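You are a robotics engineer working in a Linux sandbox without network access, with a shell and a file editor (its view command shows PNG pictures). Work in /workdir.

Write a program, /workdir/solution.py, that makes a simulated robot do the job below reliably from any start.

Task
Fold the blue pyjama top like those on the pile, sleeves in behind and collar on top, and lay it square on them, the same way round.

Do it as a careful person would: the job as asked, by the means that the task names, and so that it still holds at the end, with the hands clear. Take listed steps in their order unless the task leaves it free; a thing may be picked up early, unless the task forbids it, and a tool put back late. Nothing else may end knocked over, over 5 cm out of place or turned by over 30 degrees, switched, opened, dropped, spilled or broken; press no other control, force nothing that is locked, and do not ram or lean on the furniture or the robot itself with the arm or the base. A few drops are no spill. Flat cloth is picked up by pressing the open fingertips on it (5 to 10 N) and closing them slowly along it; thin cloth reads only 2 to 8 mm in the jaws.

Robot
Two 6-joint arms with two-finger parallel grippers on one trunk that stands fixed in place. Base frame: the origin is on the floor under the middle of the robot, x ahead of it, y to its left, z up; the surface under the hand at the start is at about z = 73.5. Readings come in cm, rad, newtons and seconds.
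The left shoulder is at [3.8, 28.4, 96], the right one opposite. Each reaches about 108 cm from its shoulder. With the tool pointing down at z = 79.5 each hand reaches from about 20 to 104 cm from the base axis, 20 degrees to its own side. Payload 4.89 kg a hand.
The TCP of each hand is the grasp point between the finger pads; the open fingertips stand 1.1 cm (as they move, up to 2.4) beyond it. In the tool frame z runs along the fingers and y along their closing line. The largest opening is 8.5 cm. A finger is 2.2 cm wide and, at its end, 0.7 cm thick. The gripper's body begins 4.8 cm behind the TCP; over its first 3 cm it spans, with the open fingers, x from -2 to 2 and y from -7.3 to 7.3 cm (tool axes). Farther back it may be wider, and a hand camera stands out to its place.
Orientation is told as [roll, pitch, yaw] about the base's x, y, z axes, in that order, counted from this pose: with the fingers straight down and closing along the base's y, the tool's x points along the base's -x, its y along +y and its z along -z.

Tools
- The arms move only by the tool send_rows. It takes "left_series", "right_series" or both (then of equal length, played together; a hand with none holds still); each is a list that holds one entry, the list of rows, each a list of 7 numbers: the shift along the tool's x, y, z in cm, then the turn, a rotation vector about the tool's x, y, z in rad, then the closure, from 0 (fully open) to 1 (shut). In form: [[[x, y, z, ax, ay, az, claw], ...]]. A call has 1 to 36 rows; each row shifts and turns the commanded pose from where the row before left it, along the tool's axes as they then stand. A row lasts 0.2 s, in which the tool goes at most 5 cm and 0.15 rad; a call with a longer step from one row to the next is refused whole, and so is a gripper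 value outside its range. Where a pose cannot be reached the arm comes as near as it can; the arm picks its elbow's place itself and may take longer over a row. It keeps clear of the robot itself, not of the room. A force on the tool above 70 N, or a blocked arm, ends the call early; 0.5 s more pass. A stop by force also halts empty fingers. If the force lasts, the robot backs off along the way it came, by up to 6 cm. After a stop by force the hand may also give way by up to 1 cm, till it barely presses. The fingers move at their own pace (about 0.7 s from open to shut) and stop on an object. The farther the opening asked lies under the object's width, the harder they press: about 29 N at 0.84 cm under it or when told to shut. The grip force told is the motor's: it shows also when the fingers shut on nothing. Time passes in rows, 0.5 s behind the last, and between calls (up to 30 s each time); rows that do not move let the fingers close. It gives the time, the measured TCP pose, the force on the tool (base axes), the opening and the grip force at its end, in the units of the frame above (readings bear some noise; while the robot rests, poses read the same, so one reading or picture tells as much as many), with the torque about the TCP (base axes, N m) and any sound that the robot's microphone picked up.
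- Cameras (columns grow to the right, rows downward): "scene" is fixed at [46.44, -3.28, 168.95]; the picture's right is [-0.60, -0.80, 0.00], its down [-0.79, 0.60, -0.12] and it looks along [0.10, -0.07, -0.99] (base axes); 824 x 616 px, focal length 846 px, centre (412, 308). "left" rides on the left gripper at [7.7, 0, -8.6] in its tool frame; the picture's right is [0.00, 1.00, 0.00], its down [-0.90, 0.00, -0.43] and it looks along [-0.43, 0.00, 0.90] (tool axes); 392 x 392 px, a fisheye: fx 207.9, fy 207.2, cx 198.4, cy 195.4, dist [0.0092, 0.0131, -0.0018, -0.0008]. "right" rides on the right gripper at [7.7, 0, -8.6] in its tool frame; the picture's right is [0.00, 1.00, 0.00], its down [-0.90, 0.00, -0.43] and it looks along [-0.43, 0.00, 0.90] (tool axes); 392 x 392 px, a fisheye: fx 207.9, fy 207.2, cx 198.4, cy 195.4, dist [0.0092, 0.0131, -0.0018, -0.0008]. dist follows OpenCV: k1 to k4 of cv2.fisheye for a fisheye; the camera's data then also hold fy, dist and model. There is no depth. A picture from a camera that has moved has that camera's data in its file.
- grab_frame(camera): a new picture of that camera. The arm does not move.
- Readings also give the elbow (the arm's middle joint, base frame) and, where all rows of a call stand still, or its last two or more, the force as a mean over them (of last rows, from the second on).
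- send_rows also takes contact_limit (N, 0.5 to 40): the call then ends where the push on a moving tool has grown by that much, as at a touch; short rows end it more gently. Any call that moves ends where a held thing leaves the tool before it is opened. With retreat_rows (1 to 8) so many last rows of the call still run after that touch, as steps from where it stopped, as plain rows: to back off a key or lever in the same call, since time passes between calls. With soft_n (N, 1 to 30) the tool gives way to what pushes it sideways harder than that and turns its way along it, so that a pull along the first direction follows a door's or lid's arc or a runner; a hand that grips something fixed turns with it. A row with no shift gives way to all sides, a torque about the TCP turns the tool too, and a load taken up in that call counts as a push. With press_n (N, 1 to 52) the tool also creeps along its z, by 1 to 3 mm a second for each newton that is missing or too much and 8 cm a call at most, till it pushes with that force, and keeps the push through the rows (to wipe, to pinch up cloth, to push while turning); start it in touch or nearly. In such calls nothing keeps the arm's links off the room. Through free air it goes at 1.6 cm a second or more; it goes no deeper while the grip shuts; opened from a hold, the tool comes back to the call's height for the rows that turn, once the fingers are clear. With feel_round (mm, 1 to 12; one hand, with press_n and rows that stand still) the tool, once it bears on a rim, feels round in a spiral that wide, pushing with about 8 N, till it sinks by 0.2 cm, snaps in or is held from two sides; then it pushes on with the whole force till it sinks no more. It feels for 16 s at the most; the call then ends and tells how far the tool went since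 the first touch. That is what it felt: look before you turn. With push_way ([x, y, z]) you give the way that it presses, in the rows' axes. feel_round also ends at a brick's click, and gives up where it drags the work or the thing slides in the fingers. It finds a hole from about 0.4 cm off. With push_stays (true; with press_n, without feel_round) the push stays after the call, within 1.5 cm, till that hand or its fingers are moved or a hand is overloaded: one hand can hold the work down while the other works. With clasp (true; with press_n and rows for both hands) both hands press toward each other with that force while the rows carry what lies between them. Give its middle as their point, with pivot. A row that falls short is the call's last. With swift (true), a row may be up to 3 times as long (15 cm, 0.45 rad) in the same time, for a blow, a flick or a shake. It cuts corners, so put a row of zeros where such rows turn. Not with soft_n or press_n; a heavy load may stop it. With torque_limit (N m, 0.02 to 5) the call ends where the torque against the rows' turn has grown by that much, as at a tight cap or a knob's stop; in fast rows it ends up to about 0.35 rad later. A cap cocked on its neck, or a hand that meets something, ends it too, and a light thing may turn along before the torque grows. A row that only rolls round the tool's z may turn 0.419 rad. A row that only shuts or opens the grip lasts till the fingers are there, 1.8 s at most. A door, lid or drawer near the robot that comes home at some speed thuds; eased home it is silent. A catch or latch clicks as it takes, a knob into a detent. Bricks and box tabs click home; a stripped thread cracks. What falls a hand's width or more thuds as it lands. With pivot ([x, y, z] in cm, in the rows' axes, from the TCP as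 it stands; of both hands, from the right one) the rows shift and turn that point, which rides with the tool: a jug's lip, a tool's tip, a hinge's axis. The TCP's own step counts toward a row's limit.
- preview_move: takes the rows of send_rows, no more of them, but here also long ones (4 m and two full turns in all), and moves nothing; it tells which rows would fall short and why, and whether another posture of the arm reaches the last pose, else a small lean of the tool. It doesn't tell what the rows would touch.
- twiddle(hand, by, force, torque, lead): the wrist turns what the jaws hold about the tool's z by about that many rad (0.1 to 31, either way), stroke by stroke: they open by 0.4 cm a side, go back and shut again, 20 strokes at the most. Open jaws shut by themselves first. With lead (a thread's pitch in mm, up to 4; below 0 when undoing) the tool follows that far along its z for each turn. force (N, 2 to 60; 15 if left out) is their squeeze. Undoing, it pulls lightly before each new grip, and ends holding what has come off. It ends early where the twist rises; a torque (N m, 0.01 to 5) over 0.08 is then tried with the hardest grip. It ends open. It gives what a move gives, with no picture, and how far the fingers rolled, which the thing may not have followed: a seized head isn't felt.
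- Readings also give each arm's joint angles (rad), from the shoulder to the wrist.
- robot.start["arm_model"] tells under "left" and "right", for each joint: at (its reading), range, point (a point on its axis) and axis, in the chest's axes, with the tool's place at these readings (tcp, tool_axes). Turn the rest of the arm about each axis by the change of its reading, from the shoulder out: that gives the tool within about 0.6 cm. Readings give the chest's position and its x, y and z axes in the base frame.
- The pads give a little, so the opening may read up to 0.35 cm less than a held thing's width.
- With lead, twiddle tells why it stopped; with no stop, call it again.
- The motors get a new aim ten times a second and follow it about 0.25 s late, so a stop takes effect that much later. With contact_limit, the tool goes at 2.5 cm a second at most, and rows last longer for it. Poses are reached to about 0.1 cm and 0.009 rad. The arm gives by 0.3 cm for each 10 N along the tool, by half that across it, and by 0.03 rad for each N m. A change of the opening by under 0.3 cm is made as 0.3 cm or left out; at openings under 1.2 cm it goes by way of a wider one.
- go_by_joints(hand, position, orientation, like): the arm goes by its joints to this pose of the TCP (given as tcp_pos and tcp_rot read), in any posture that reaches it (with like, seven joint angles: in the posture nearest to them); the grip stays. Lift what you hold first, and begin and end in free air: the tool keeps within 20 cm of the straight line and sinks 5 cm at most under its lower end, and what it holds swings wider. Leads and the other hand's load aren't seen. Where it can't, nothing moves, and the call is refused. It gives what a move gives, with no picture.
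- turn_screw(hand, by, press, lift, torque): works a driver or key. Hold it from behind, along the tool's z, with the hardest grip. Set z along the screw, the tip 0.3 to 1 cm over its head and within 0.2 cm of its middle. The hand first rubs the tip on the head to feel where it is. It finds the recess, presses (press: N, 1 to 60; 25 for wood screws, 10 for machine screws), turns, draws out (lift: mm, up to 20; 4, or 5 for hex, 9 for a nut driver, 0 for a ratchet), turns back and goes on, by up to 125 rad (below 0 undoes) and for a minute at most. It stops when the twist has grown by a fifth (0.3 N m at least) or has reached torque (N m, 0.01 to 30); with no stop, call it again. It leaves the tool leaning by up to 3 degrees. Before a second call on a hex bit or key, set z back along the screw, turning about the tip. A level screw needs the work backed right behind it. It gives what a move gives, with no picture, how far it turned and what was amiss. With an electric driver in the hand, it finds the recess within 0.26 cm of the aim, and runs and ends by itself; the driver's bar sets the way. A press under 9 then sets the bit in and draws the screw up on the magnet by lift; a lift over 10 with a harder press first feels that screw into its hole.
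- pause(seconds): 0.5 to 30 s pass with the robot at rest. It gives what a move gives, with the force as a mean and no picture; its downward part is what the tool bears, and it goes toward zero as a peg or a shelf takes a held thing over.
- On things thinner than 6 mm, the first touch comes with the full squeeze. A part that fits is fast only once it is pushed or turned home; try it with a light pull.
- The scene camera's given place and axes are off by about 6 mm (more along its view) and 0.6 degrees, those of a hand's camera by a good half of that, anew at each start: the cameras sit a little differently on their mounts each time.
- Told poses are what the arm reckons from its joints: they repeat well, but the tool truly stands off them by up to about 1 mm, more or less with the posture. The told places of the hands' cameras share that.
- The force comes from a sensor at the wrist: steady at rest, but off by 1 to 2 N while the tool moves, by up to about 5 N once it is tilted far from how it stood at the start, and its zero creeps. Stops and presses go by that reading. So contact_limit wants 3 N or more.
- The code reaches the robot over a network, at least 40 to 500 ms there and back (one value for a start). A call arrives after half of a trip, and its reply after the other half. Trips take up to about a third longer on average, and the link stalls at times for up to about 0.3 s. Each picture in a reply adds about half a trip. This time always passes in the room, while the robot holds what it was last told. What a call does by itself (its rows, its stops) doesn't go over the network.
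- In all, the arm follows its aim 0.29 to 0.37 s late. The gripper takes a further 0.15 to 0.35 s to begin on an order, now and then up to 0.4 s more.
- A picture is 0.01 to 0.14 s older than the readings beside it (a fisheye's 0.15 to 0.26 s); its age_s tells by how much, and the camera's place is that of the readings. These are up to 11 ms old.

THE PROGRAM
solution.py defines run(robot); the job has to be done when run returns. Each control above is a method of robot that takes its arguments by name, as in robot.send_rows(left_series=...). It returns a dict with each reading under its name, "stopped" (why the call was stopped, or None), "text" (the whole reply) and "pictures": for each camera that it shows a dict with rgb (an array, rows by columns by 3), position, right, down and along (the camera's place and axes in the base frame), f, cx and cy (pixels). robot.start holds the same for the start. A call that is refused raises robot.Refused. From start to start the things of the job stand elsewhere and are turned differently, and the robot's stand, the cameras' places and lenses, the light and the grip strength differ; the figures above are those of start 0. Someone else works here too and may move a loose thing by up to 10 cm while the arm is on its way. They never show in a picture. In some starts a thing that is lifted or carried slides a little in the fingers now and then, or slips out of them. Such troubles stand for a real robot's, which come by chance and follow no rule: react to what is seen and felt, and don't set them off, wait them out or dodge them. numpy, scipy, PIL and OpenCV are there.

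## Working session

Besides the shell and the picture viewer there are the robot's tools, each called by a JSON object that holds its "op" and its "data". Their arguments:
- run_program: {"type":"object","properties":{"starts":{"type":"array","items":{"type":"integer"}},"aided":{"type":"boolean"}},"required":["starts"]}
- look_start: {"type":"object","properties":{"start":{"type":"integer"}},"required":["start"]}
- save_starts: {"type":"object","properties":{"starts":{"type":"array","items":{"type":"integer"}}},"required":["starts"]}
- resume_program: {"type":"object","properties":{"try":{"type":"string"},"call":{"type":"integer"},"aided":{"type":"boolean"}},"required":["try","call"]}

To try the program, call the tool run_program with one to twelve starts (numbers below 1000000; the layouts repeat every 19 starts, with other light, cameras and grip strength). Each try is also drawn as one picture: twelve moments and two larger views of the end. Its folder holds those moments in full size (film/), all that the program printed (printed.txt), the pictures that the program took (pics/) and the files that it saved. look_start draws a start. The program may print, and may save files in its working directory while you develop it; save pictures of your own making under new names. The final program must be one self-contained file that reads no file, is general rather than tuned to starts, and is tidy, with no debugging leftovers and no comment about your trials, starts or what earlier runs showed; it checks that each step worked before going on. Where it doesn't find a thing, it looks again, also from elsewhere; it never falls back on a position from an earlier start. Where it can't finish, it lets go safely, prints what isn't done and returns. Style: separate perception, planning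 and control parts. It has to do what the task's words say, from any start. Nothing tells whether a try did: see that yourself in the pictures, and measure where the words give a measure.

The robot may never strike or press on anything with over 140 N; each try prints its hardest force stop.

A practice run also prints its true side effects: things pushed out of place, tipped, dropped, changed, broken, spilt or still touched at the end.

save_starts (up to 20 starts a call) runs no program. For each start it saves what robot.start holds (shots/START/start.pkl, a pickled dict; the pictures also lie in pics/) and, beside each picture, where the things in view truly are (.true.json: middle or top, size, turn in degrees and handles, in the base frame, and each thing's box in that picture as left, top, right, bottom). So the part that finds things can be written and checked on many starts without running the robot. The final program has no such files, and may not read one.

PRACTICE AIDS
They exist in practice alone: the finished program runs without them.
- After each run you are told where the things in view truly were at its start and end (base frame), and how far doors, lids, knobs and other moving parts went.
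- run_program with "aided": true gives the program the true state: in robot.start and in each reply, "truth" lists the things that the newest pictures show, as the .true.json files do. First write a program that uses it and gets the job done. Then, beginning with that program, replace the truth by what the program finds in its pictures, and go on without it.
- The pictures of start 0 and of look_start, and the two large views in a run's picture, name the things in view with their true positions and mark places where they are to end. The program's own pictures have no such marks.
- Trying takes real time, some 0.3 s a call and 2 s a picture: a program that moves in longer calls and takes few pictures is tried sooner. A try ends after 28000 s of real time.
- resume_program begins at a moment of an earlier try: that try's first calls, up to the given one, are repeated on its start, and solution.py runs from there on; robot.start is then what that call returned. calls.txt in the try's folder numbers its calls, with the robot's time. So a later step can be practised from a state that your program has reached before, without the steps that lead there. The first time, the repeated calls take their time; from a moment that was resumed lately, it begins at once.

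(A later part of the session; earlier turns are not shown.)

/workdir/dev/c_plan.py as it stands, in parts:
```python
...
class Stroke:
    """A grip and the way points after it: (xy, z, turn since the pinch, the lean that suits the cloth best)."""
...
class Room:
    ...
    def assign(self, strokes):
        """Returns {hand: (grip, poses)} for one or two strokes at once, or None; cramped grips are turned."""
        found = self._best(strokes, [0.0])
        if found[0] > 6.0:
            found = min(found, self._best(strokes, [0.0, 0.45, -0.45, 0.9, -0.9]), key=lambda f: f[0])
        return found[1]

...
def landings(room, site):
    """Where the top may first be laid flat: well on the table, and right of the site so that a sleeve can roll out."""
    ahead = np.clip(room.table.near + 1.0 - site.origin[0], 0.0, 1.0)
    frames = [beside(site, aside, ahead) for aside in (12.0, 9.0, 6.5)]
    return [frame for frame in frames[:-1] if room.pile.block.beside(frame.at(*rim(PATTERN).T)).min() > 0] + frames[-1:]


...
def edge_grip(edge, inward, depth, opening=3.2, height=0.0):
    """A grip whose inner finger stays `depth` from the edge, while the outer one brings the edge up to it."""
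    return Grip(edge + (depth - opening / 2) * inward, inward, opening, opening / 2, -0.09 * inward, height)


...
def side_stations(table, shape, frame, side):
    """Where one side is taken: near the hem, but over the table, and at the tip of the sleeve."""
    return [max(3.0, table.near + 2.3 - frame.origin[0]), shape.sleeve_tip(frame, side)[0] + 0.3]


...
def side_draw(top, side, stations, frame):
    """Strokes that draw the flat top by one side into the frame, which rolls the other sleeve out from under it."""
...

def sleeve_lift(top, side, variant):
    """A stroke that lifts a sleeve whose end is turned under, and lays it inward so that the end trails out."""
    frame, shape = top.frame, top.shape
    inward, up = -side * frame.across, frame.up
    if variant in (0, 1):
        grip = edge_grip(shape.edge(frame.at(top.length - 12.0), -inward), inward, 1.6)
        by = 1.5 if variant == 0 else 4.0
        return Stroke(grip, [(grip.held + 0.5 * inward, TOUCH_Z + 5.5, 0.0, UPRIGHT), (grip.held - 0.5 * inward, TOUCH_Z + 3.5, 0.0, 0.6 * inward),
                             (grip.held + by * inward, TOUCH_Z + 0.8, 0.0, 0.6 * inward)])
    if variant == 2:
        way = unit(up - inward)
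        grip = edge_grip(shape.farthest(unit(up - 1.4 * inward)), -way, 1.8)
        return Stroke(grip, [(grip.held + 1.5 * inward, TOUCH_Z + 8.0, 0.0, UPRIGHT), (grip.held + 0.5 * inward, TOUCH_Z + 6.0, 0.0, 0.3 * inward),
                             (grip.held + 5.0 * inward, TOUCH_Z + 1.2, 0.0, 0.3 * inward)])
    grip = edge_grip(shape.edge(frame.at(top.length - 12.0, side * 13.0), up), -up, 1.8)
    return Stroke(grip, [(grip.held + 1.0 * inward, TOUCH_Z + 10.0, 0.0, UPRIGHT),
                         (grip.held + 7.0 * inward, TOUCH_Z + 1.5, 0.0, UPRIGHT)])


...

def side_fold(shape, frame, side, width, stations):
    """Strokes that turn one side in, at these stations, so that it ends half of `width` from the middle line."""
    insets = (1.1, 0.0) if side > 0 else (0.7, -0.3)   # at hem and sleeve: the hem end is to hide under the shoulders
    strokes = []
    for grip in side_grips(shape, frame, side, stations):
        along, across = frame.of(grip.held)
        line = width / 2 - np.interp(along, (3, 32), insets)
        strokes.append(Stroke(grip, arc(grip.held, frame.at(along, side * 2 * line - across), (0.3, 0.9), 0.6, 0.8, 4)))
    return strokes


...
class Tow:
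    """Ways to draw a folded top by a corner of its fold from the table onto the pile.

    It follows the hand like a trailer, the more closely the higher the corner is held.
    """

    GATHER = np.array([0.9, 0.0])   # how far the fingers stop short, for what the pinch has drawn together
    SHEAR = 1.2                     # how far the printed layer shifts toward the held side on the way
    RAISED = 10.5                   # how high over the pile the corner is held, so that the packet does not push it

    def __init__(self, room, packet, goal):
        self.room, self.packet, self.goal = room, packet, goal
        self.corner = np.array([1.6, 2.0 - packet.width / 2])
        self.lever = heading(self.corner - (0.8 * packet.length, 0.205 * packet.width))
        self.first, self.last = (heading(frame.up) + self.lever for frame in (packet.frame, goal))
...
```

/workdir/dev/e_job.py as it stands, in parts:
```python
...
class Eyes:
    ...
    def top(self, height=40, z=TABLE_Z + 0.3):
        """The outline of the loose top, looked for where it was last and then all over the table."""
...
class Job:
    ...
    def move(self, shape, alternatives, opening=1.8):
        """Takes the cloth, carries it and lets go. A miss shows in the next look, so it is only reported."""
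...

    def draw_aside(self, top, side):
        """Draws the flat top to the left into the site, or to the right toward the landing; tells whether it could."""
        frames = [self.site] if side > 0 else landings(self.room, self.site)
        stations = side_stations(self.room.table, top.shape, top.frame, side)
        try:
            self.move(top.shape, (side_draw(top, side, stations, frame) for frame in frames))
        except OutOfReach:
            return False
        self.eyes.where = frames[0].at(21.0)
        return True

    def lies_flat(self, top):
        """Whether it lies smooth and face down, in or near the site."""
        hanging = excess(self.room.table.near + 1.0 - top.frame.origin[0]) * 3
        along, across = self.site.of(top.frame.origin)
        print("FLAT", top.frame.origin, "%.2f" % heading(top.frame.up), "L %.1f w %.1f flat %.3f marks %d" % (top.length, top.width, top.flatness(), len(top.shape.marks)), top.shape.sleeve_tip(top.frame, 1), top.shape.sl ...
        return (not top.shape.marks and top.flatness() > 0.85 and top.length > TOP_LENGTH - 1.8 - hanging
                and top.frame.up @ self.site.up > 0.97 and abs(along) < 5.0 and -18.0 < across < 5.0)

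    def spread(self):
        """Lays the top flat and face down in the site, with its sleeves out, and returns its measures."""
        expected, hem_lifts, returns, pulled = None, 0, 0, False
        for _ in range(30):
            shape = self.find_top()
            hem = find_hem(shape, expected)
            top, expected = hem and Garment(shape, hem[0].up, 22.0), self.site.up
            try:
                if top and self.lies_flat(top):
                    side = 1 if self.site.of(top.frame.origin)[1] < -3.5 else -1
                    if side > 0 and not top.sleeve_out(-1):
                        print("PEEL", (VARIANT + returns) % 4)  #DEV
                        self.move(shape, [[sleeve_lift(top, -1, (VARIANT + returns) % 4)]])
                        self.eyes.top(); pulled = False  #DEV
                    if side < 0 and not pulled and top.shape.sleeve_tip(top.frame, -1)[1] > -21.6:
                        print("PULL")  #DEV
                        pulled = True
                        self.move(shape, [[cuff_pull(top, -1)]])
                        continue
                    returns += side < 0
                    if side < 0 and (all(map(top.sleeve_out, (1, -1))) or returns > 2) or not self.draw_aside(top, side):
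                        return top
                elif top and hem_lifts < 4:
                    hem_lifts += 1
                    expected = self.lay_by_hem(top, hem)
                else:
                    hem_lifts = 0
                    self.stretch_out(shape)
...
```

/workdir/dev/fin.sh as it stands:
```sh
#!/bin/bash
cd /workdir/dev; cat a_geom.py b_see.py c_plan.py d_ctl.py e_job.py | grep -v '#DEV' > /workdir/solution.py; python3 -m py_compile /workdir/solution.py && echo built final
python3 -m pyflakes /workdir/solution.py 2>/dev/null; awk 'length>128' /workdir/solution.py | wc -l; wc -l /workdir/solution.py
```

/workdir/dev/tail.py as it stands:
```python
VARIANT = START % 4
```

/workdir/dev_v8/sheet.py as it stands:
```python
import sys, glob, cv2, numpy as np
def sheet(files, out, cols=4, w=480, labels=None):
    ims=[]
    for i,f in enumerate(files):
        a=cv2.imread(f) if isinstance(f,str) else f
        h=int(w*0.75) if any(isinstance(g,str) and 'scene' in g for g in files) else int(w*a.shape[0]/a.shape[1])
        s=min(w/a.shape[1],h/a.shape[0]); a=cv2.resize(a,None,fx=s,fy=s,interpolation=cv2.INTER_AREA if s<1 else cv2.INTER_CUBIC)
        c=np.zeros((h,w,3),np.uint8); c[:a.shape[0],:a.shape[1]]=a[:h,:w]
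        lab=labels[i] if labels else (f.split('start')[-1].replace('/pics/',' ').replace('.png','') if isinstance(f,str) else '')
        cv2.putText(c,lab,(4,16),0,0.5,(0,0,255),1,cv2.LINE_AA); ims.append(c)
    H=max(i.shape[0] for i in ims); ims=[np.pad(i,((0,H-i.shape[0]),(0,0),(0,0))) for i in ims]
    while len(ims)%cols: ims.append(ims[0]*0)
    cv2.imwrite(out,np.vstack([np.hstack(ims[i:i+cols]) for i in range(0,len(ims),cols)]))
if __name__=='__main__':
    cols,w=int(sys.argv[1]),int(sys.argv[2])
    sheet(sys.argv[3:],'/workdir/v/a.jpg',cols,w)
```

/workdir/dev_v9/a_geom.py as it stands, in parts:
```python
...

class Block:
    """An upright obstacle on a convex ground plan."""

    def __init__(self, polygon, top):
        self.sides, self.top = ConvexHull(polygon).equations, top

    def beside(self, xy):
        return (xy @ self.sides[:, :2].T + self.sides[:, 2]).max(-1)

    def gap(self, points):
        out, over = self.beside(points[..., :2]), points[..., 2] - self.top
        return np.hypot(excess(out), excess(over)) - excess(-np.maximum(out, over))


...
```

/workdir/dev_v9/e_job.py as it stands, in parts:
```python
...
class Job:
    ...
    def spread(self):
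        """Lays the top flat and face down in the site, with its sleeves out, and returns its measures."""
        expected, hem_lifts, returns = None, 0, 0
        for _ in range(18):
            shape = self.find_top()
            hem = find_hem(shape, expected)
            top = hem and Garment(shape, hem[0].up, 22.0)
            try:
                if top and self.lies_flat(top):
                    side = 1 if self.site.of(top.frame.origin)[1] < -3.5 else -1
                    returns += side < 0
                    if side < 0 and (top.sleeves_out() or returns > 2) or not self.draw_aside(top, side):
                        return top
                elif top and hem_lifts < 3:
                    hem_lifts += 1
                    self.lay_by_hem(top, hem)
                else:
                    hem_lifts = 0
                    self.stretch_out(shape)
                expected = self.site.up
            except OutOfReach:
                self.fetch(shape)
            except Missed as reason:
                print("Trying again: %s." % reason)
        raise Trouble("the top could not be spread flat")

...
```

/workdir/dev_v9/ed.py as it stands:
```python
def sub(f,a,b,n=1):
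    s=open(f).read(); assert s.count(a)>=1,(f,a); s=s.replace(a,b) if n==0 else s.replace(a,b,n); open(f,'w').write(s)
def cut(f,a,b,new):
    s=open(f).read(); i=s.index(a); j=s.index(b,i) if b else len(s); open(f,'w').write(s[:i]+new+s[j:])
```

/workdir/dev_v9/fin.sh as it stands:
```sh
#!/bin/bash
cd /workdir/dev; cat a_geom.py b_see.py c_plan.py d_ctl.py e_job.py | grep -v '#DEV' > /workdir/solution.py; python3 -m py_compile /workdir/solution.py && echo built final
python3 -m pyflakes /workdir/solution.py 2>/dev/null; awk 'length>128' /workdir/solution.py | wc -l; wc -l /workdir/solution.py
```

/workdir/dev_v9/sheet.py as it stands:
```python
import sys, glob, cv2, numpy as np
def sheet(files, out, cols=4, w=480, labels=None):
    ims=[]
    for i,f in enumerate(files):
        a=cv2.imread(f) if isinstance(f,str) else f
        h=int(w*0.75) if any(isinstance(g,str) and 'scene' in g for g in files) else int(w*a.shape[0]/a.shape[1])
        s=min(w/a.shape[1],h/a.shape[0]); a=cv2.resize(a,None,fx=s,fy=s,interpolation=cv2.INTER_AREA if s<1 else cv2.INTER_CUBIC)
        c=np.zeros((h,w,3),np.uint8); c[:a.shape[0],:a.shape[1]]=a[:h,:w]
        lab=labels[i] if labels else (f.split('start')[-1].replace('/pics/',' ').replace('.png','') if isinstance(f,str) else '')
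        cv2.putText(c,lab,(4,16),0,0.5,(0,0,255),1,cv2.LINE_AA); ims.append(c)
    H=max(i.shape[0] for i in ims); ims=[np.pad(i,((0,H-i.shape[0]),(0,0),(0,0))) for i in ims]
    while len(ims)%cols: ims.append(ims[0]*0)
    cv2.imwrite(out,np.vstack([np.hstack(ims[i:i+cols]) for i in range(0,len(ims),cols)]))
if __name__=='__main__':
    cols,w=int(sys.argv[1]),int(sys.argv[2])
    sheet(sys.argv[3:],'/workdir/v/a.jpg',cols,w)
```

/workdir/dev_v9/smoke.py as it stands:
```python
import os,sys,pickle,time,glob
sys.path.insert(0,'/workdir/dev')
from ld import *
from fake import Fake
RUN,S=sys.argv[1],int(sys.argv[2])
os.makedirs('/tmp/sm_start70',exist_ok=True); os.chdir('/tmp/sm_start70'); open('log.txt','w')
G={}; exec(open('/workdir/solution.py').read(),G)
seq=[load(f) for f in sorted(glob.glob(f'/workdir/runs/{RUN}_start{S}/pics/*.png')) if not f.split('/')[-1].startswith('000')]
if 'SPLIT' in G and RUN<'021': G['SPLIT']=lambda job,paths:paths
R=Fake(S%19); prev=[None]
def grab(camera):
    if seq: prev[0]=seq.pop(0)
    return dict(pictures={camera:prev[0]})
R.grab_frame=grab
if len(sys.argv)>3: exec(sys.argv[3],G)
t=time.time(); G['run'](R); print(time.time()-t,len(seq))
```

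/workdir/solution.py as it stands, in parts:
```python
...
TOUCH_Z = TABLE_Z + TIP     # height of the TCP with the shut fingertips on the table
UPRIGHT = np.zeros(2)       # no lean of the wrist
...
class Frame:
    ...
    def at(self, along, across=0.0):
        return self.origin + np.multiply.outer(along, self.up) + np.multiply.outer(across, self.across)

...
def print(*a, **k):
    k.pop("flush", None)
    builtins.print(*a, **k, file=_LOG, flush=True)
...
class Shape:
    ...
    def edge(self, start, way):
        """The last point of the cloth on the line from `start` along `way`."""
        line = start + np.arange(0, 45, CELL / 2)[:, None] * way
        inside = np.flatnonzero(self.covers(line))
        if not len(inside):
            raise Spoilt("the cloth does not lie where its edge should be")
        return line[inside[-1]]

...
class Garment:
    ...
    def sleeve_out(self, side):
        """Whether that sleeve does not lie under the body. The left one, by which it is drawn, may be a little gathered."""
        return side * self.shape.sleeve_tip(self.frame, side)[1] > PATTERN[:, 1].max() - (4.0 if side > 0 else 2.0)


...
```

View /workdir/v/a.jpg

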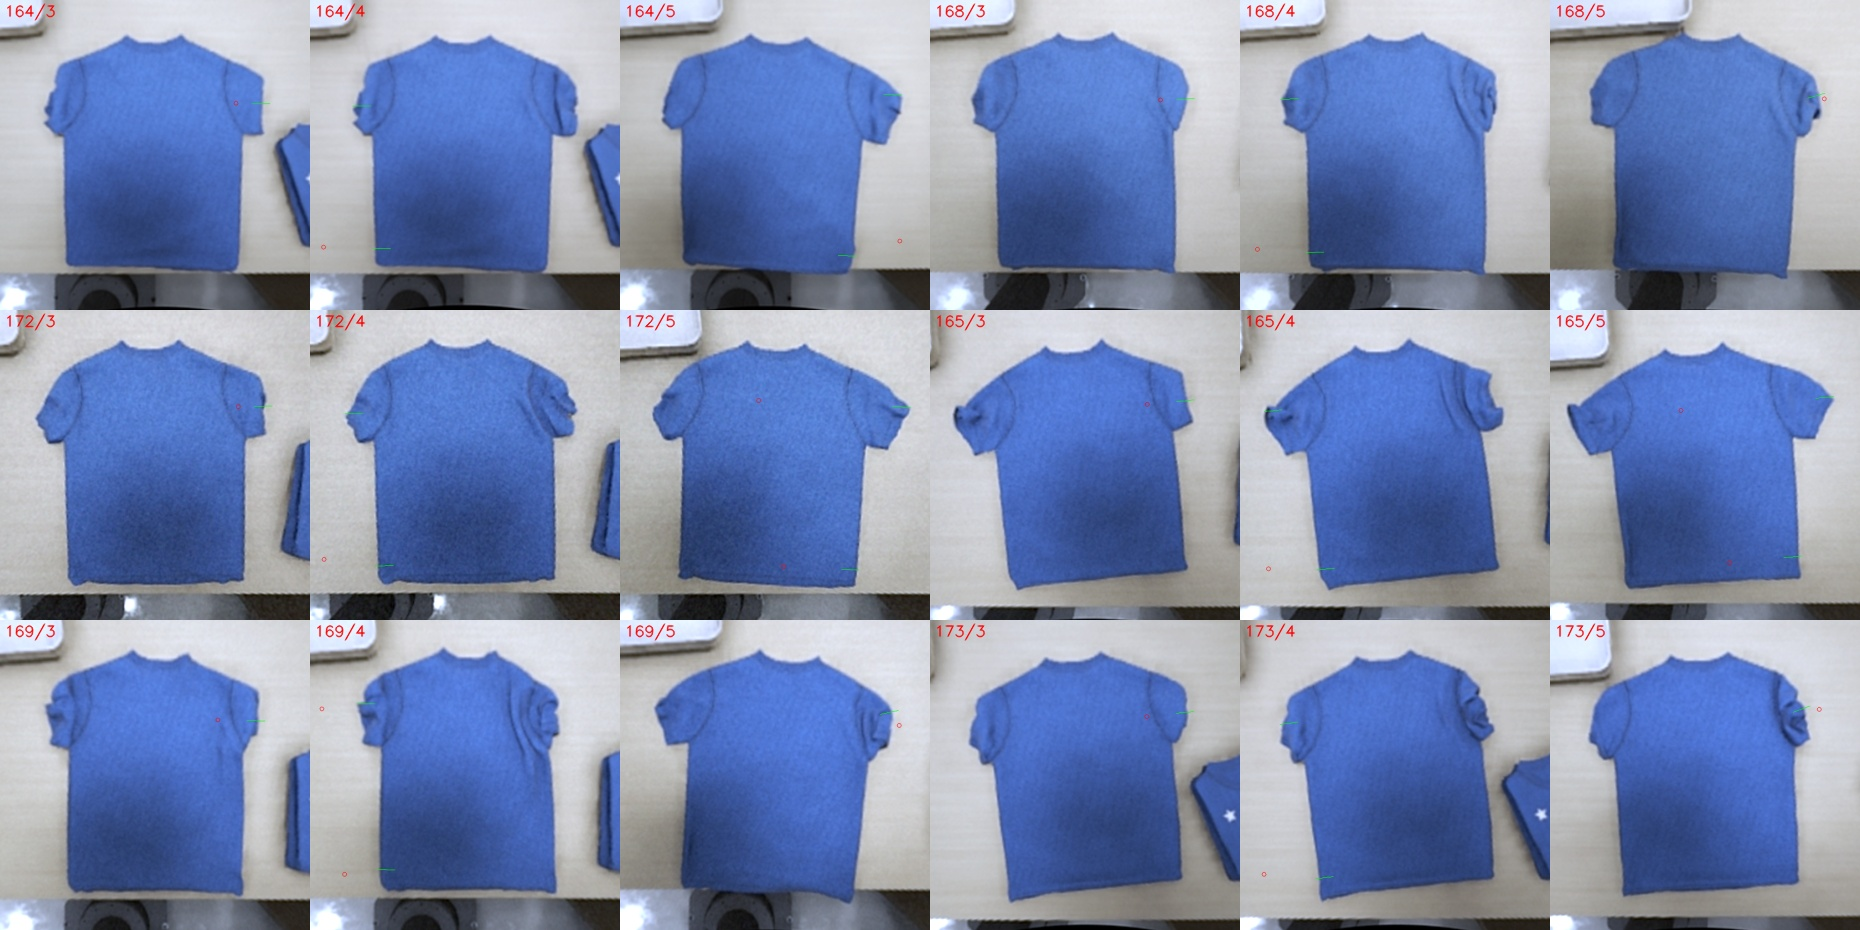

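View /workdir/v/b.jpg

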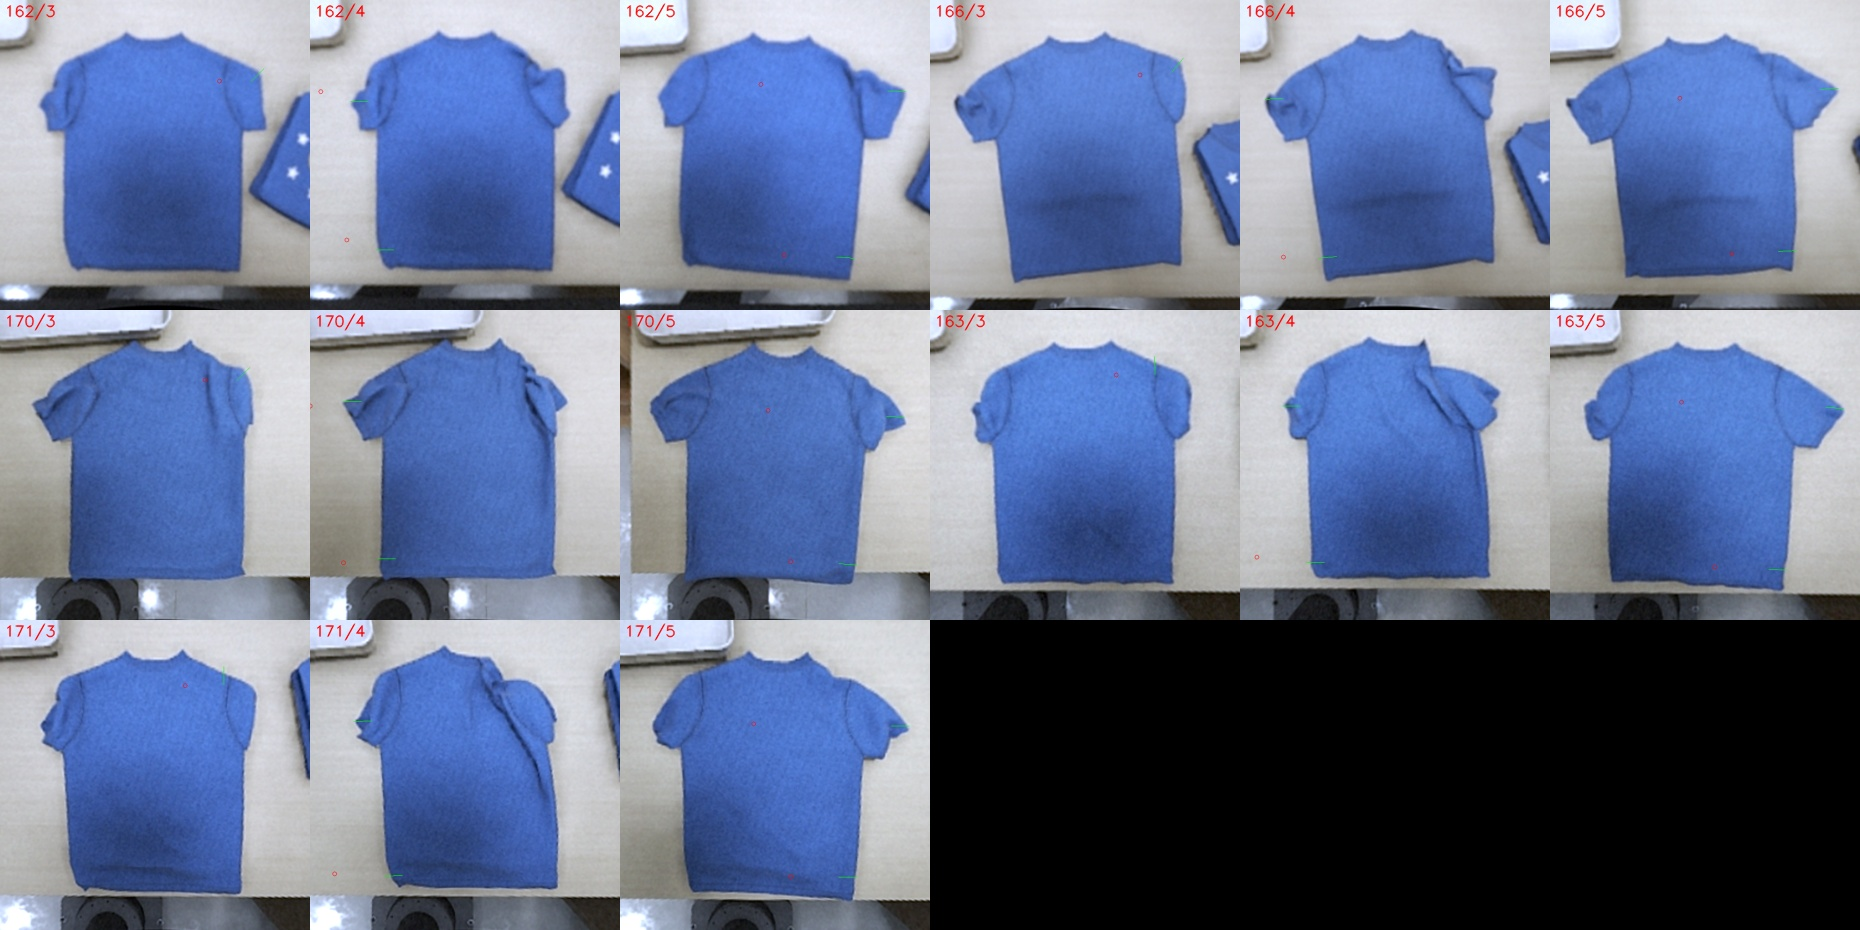

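```bash
cd /workdir/dev; cat w2.py; python3 w2.py 026 "162 163 164 165 166 167 168 169 170 171 172 173" last; grep -hE "STACK|TRUE" ../runs/026_start*/log.txt | cut -c1-200 | grep STACK
```

```text
# w2.py RUN "starts" [last]: placements, turned into the pile's frame, with the true top item drawn
import sys,cv2,numpy as np,os,pickle,re
from sheet import sheet
os.makedirs('/tmp/sm_start70',exist_ok=True); os.chdir('/tmp/sm_start70')
TR={0:(72.1,-53.5,-80),1:(45.9,-68.9,-99),2:(49.4,-60.1,-67),3:(50.8,-61,-88),4:(46.7,-79.8,-60),5:(53.1,-62,-87),6:(39.9,-67,-88),7:(53.9,-78.8,-84),8:(54.3,-74.3,-122),9:(56.1,-63.2,-108),10:(41.4,-53.8,-117),11:(63.2,-69.3,-89),12:(56.6,-54.4,-74),15:(65.5,-72.1,-105),16:(53.2,-64.1,-104),17:(55.1,-51.1,-92)}
G={}; exec(open('/workdir/solution.py').read(),G); globals().update({k:G[k] for k in 'Frame Camera direction'.split()})
num=lambda l:[float(x) for x in re.findall(r'-?\d+\.?\d*(?:e-?\d+)?',l)]
run=sys.argv[1]; ims,labs=[],[]
for s in sys.argv[2].split():
    d=f'/workdir/runs/{run}_start{s}/'; v=0; got=[]
    for l in open(d+'log.txt'):
        if l.startswith('VIEW'): v=int(l.split()[1])
        if l.startswith('MOUNT'): m=np.array(num(l)[1:8])/[1,1,1,57,57,57,100]
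        if l.startswith('PILE'): p=num(l)
        if l.startswith('STACK'): got.append(v)
    if not got: continue
    v=got[-1 if len(sys.argv)>3 else 0]
    F=Frame(p[6:8],direction(np.radians(p[9]+90))) if len(p)>9 and p[8]>76 else Frame(p[:2],direction(np.radians(p[2])))
    if int(s)%19 in TR: t=TR[int(s)%19]; F=Frame(t[:2],direction(np.radians(t[2]+90)))
    cam=Camera(pickle.load(open(d+f'cam_{v}.pkl','rb')),m); k=15; n=16
    a,b=np.meshgrid(np.arange(n*k,-n*k,-1)/k,np.arange(n*k,-n*k,-1)/k,indexing='ij')
    uv=cam.project(np.dstack([F.at(a,b),np.full(a.shape,78.7)])).astype(np.float32)
    im=cv2.remap(cam.rgb,uv[...,0],uv[...,1],cv2.INTER_CUBIC)[...,::-1].astype(float)
    im=np.clip((im/np.median(im[200:280,100:380,0]))**1.1*175,0,255).astype(np.uint8).copy()
    for g,c in ((0,(0,255,0)),(2.5,(0,0,255))):
        for sa in (-1,1):
            for sb in (-1,1):
                q=np.array([n-sb*(9.45+g),n-sa*(11.45+g)])*k
                for e in ((sb*30,0),(0,sa*30)): cv2.line(im,tuple(q.astype(int)),tuple((q+e).astype(int)),c,1)
    ims.append(im); labs.append(f'{s}/{v}')
sheet(ims,'/workdir/v/a.jpg',4,470,labs)
STACK union [-12.75 -10.24] [11.51 10.35] ('miss 1.3', array([-0.44, -0.93]), 'turn 2.0') over 1.4
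STACK union [-11.82 -10.08] [11.56 10.61] ('miss 1.3', array([-0.26, -1.21]), 'turn 0.3') over 1.2
STACK union [-11.8  -10.77] [12.02  8.61] ('miss 3.3', array([ 0.51, -2.2 ]), 'turn -5.2') over 1.4
STACK union [-11.66 -10.88] [11.57  9.69] ('miss 1.8', array([-0.34, -1.45]), 'turn -1.5') over 1.5
STACK union [-11.66 -11.3 ] [11.86  8.94] ('miss 3.8', array([ 0.58, -2.26]), 'turn -7.1') over 1.9
STACK union [-11.62 -10.67] [12.39  9.68] ('miss 1.9', array([ 0.3 , -1.43]), 'turn -2.4') over 1.3
STACK union [-11.62 -10.12] [11.48  9.43] ('miss 1.2', array([ 0.13, -1.11]), 'turn -0.3') over 0.8
STACK union [-12.05 -10.78] [11.43  9.09] ('miss 3.1', array([ 0.07, -2.  ]), 'turn -5.3') over 1.5
STACK union [-11.51 -12.5 ] [11.42  8.72] ('miss 4.5', array([ 0.63, -2.76]), 'turn -8.2') over 3.1
STACK union [-12.57 -11.63] [10.39  9.76] ('miss 1.9', array([-1.01, -1.4 ]), 'turn -2.6') over 2.2
STACK union [-11.92 -10.33] [11.76 10.32] ('miss 1.2', array([ 0.26, -1.04]), 'turn 0.9') over 0.9
STACK union [-12.01  -9.94] [11.49 10.14] ('miss 1.3', array([-0.43, -1.3 ]), 'turn -0.0') over 0.8
STACK union [-12.03 -10.62] [11.5   9.17] ('miss 2.5', array([-0.37, -2.04]), 'turn -2.1') over 1.2
```

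View /workdir/v/a.jpg

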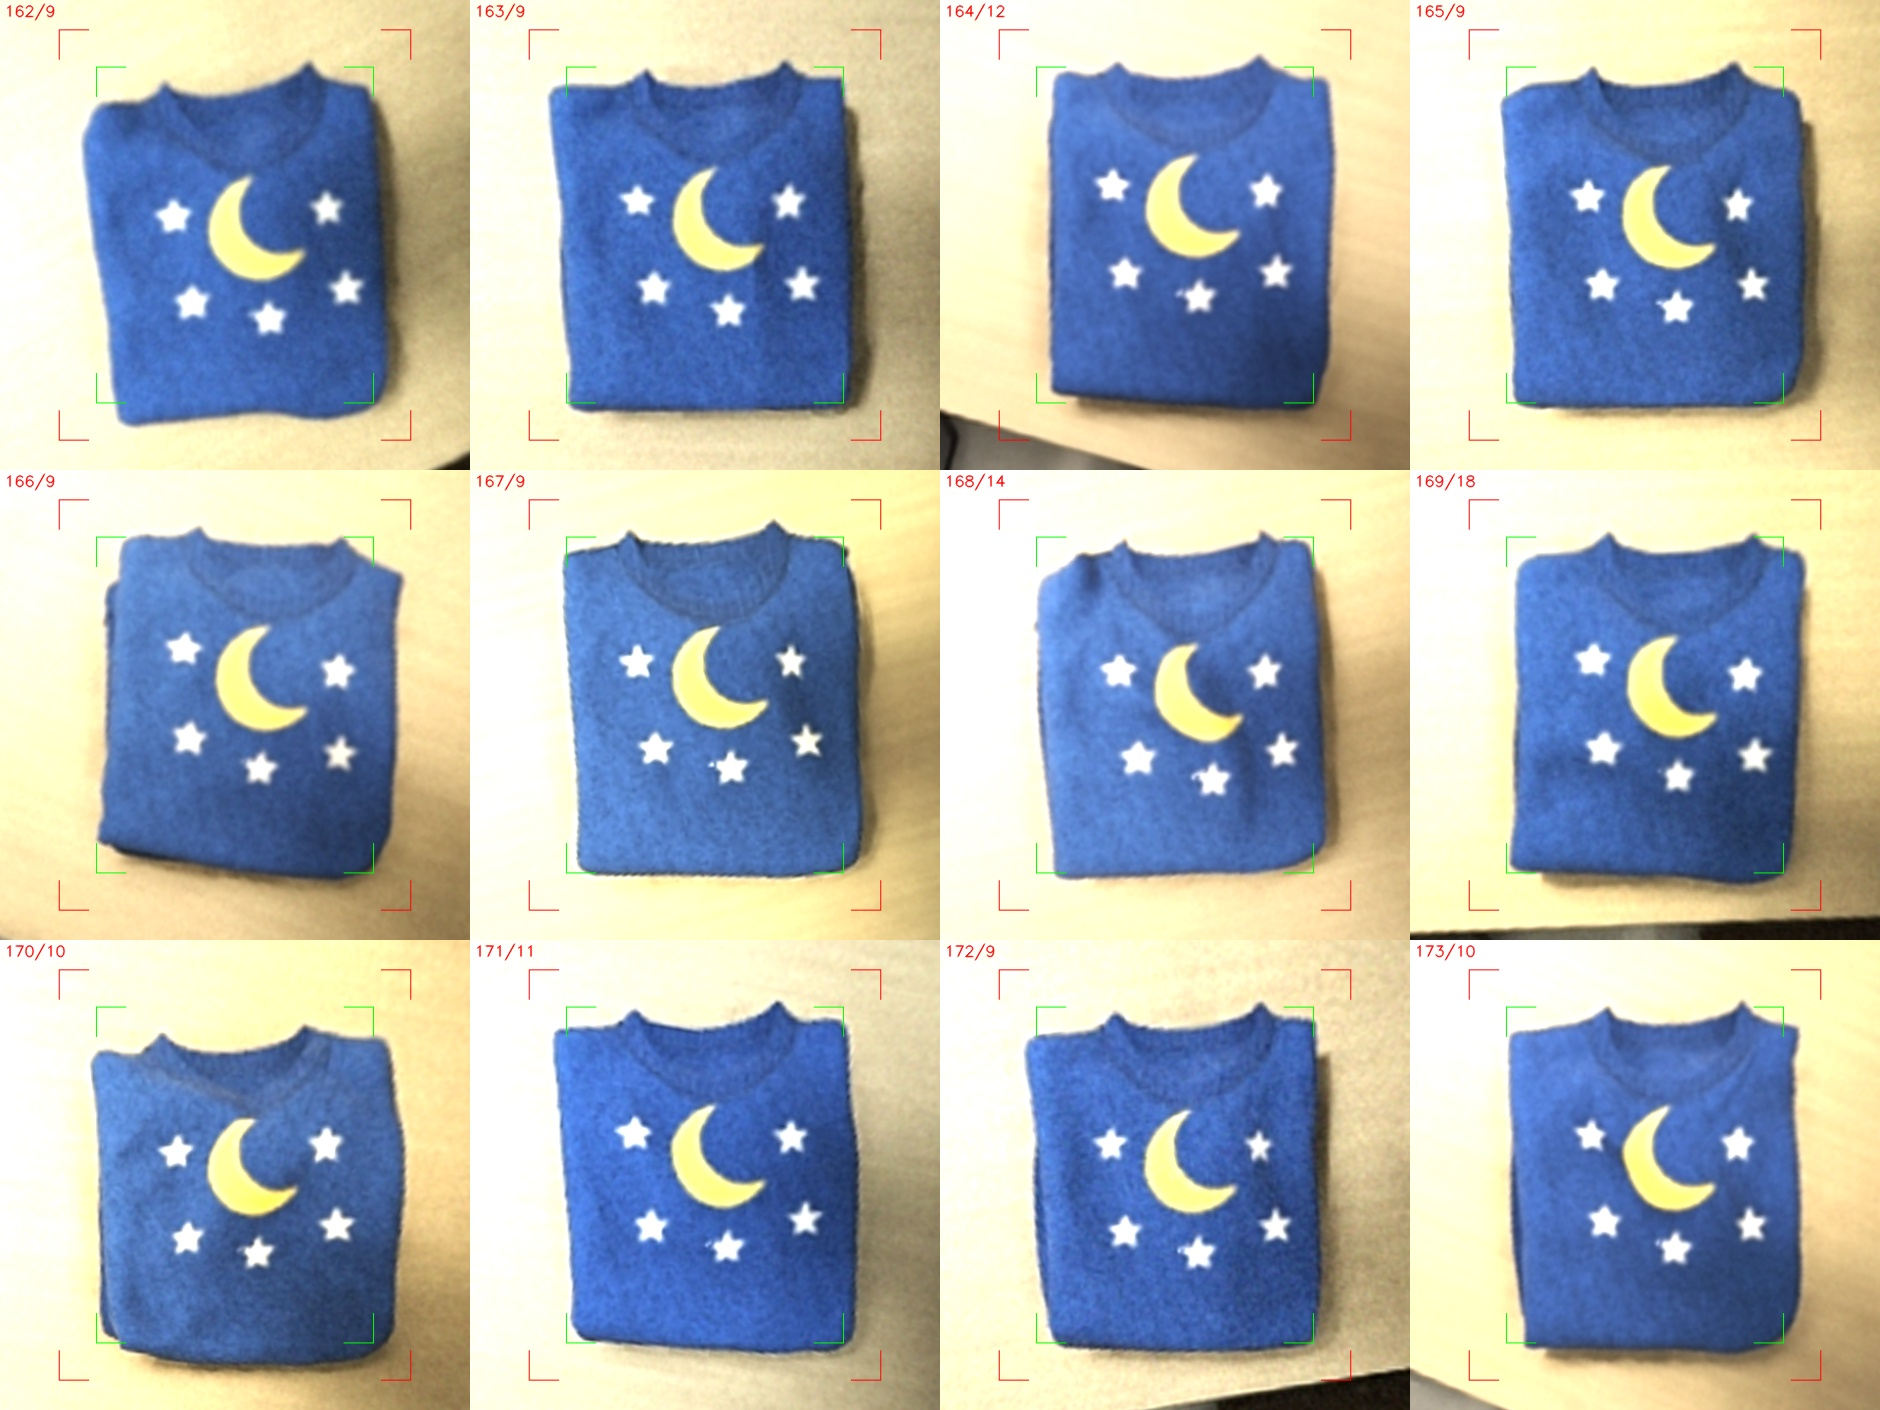

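```bash
cd /workdir/dev; cat > /tmp/e2.py <<'EOF'
from ed import *
cut('c_plan.py','def sleeve_lift(','def side_fold(','''def sleeve_lift(top, side):
    """A stroke that lifts one shoulder till its sleeve hangs free, and lays it inward so that the sleeve trails out."""
    frame, inward = top.frame, -side * top.frame.across
    grip = edge_grip(top.shape.edge(frame.at(top.length - 12.0, side * 14.0), frame.up), -frame.up, 1.8)
    return Stroke(grip, [(grip.held + inward, TOUCH_Z + 10.5, 0.0, UPRIGHT),
                         (grip.held + 7.0 * inward, TOUCH_Z + 1.5, 0.0, UPRIGHT)])


''')
cut('e_job.py','    def draw_aside(','    def lies_flat(','''    def draw_aside(self, top, side):
        """Draws the flat top to the left into the site, or to the right toward the landing; tells whether it could.

        A sleeve that lies under the other side is freed first, and the draw pulls it out.
        """
        frames = [self.site] if side > 0 else landings(self.room, self.site)
        stations = side_stations(self.room.table, top.shape, top.frame, side)
        try:
            if not top.sleeve_out(-side) and self.room.assign([sleeve_lift(top, -side)]):
                print("PEEL", -side)  #DEV
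                self.move(top.shape, [[sleeve_lift(top, -side)]])
            self.move(top.shape, (side_draw(top, side, stations, frame) for frame in frames))
        except OutOfReach:
            return False
        self.eyes.where = frames[0].at(21.0)
        return True

''')
cut('e_job.py','                    if side > 0 and not top.sleeve_out(-1):','                    returns += side < 0','')
sub('e_job.py','expected, hem_lifts, returns, pulled = None, 0, 0, False','expected, hem_lifts, returns = None, 0, 0')
sub('c_plan.py','GATHER = np.array([0.9, 0.0])   # how far the fingers stop short, for what the pinch has drawn together','GATHER = np.array([1.0, 0.5])   # how far the fingers stop short, for what the pinch has drawn together')
EOF
PYTHONPATH=. python3 /tmp/e2.py; : > tail.py; ./fin.sh; python3 - <<'EOF'
import re
s=open('/workdir/solution.py').read()
for n in set(re.findall(r'def (\w+)',s))|set(re.findall(r'^\s*([A-Z_]+) =',s,re.M)):
    if len(re.findall(r'\b'+n+r'\b',s))<2: print('unused',n)
EOF
grep -n "turned(" /workdir/solution.py
```

```text
built final
0
1617 /workdir/solution.py
141:    def turned(self, angle, about):
```

```bash
cd /workdir/dev; PYTHONPATH=. python3 - <<'EOF'
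from ed import *
cut('a_geom.py','''
    def turned(self, angle, about):''','''

class Block:''','')
EOF
./fin.sh; sed -n 128,150p ../solution.py; python3 smoke.py 025 150 2>&1 | tail -5; python3 smoke.py 025 153 2>&1 | tail -5; cp ../solution.py ../sol_027.py; mkdir -p ../dev_v10; cp *.py *.sh ../dev_v10/
```

```text
built final
0
1612 /workdir/solution.py
    def __init__(self, origin, up):
        self.origin, self.up = np.array(origin[:2], float), unit(up)
        self.across = perp(self.up)

    def at(self, along, across=0.0):
        return self.origin + np.multiply.outer(along, self.up) + np.multiply.outer(across, self.across)

    def of(self, xy):
        return (np.asarray(xy)[..., :2] - self.origin) @ np.array([self.up, self.across]).T

    def rectangle(self, length, width):
        return self.at(np.array([0, 0, length, length]), np.array([-1, 1, 1, -1]) * width / 2)


class Block:
    """An upright obstacle on a convex ground plan."""

    def __init__(self, polygon, top):
        self.sides, self.top = ConvexHull(polygon).equations, top

    def beside(self, xy):
        return (xy @ self.sides[:, :2].T + self.sides[:, 2]).max(-1)

Trying again: the top has been moved.
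Starting over: the loose top is not to be seen.
Starting over: the loose top is not to be seen.
Not done: the loose top is not to be seen.
26.290505170822144 0
Trying again: the top has been moved.
Starting over: the loose top is not to be seen.
Starting over: the loose top is not to be seen.
Not done: the loose top is not to be seen.
24.37993097305298 0
```

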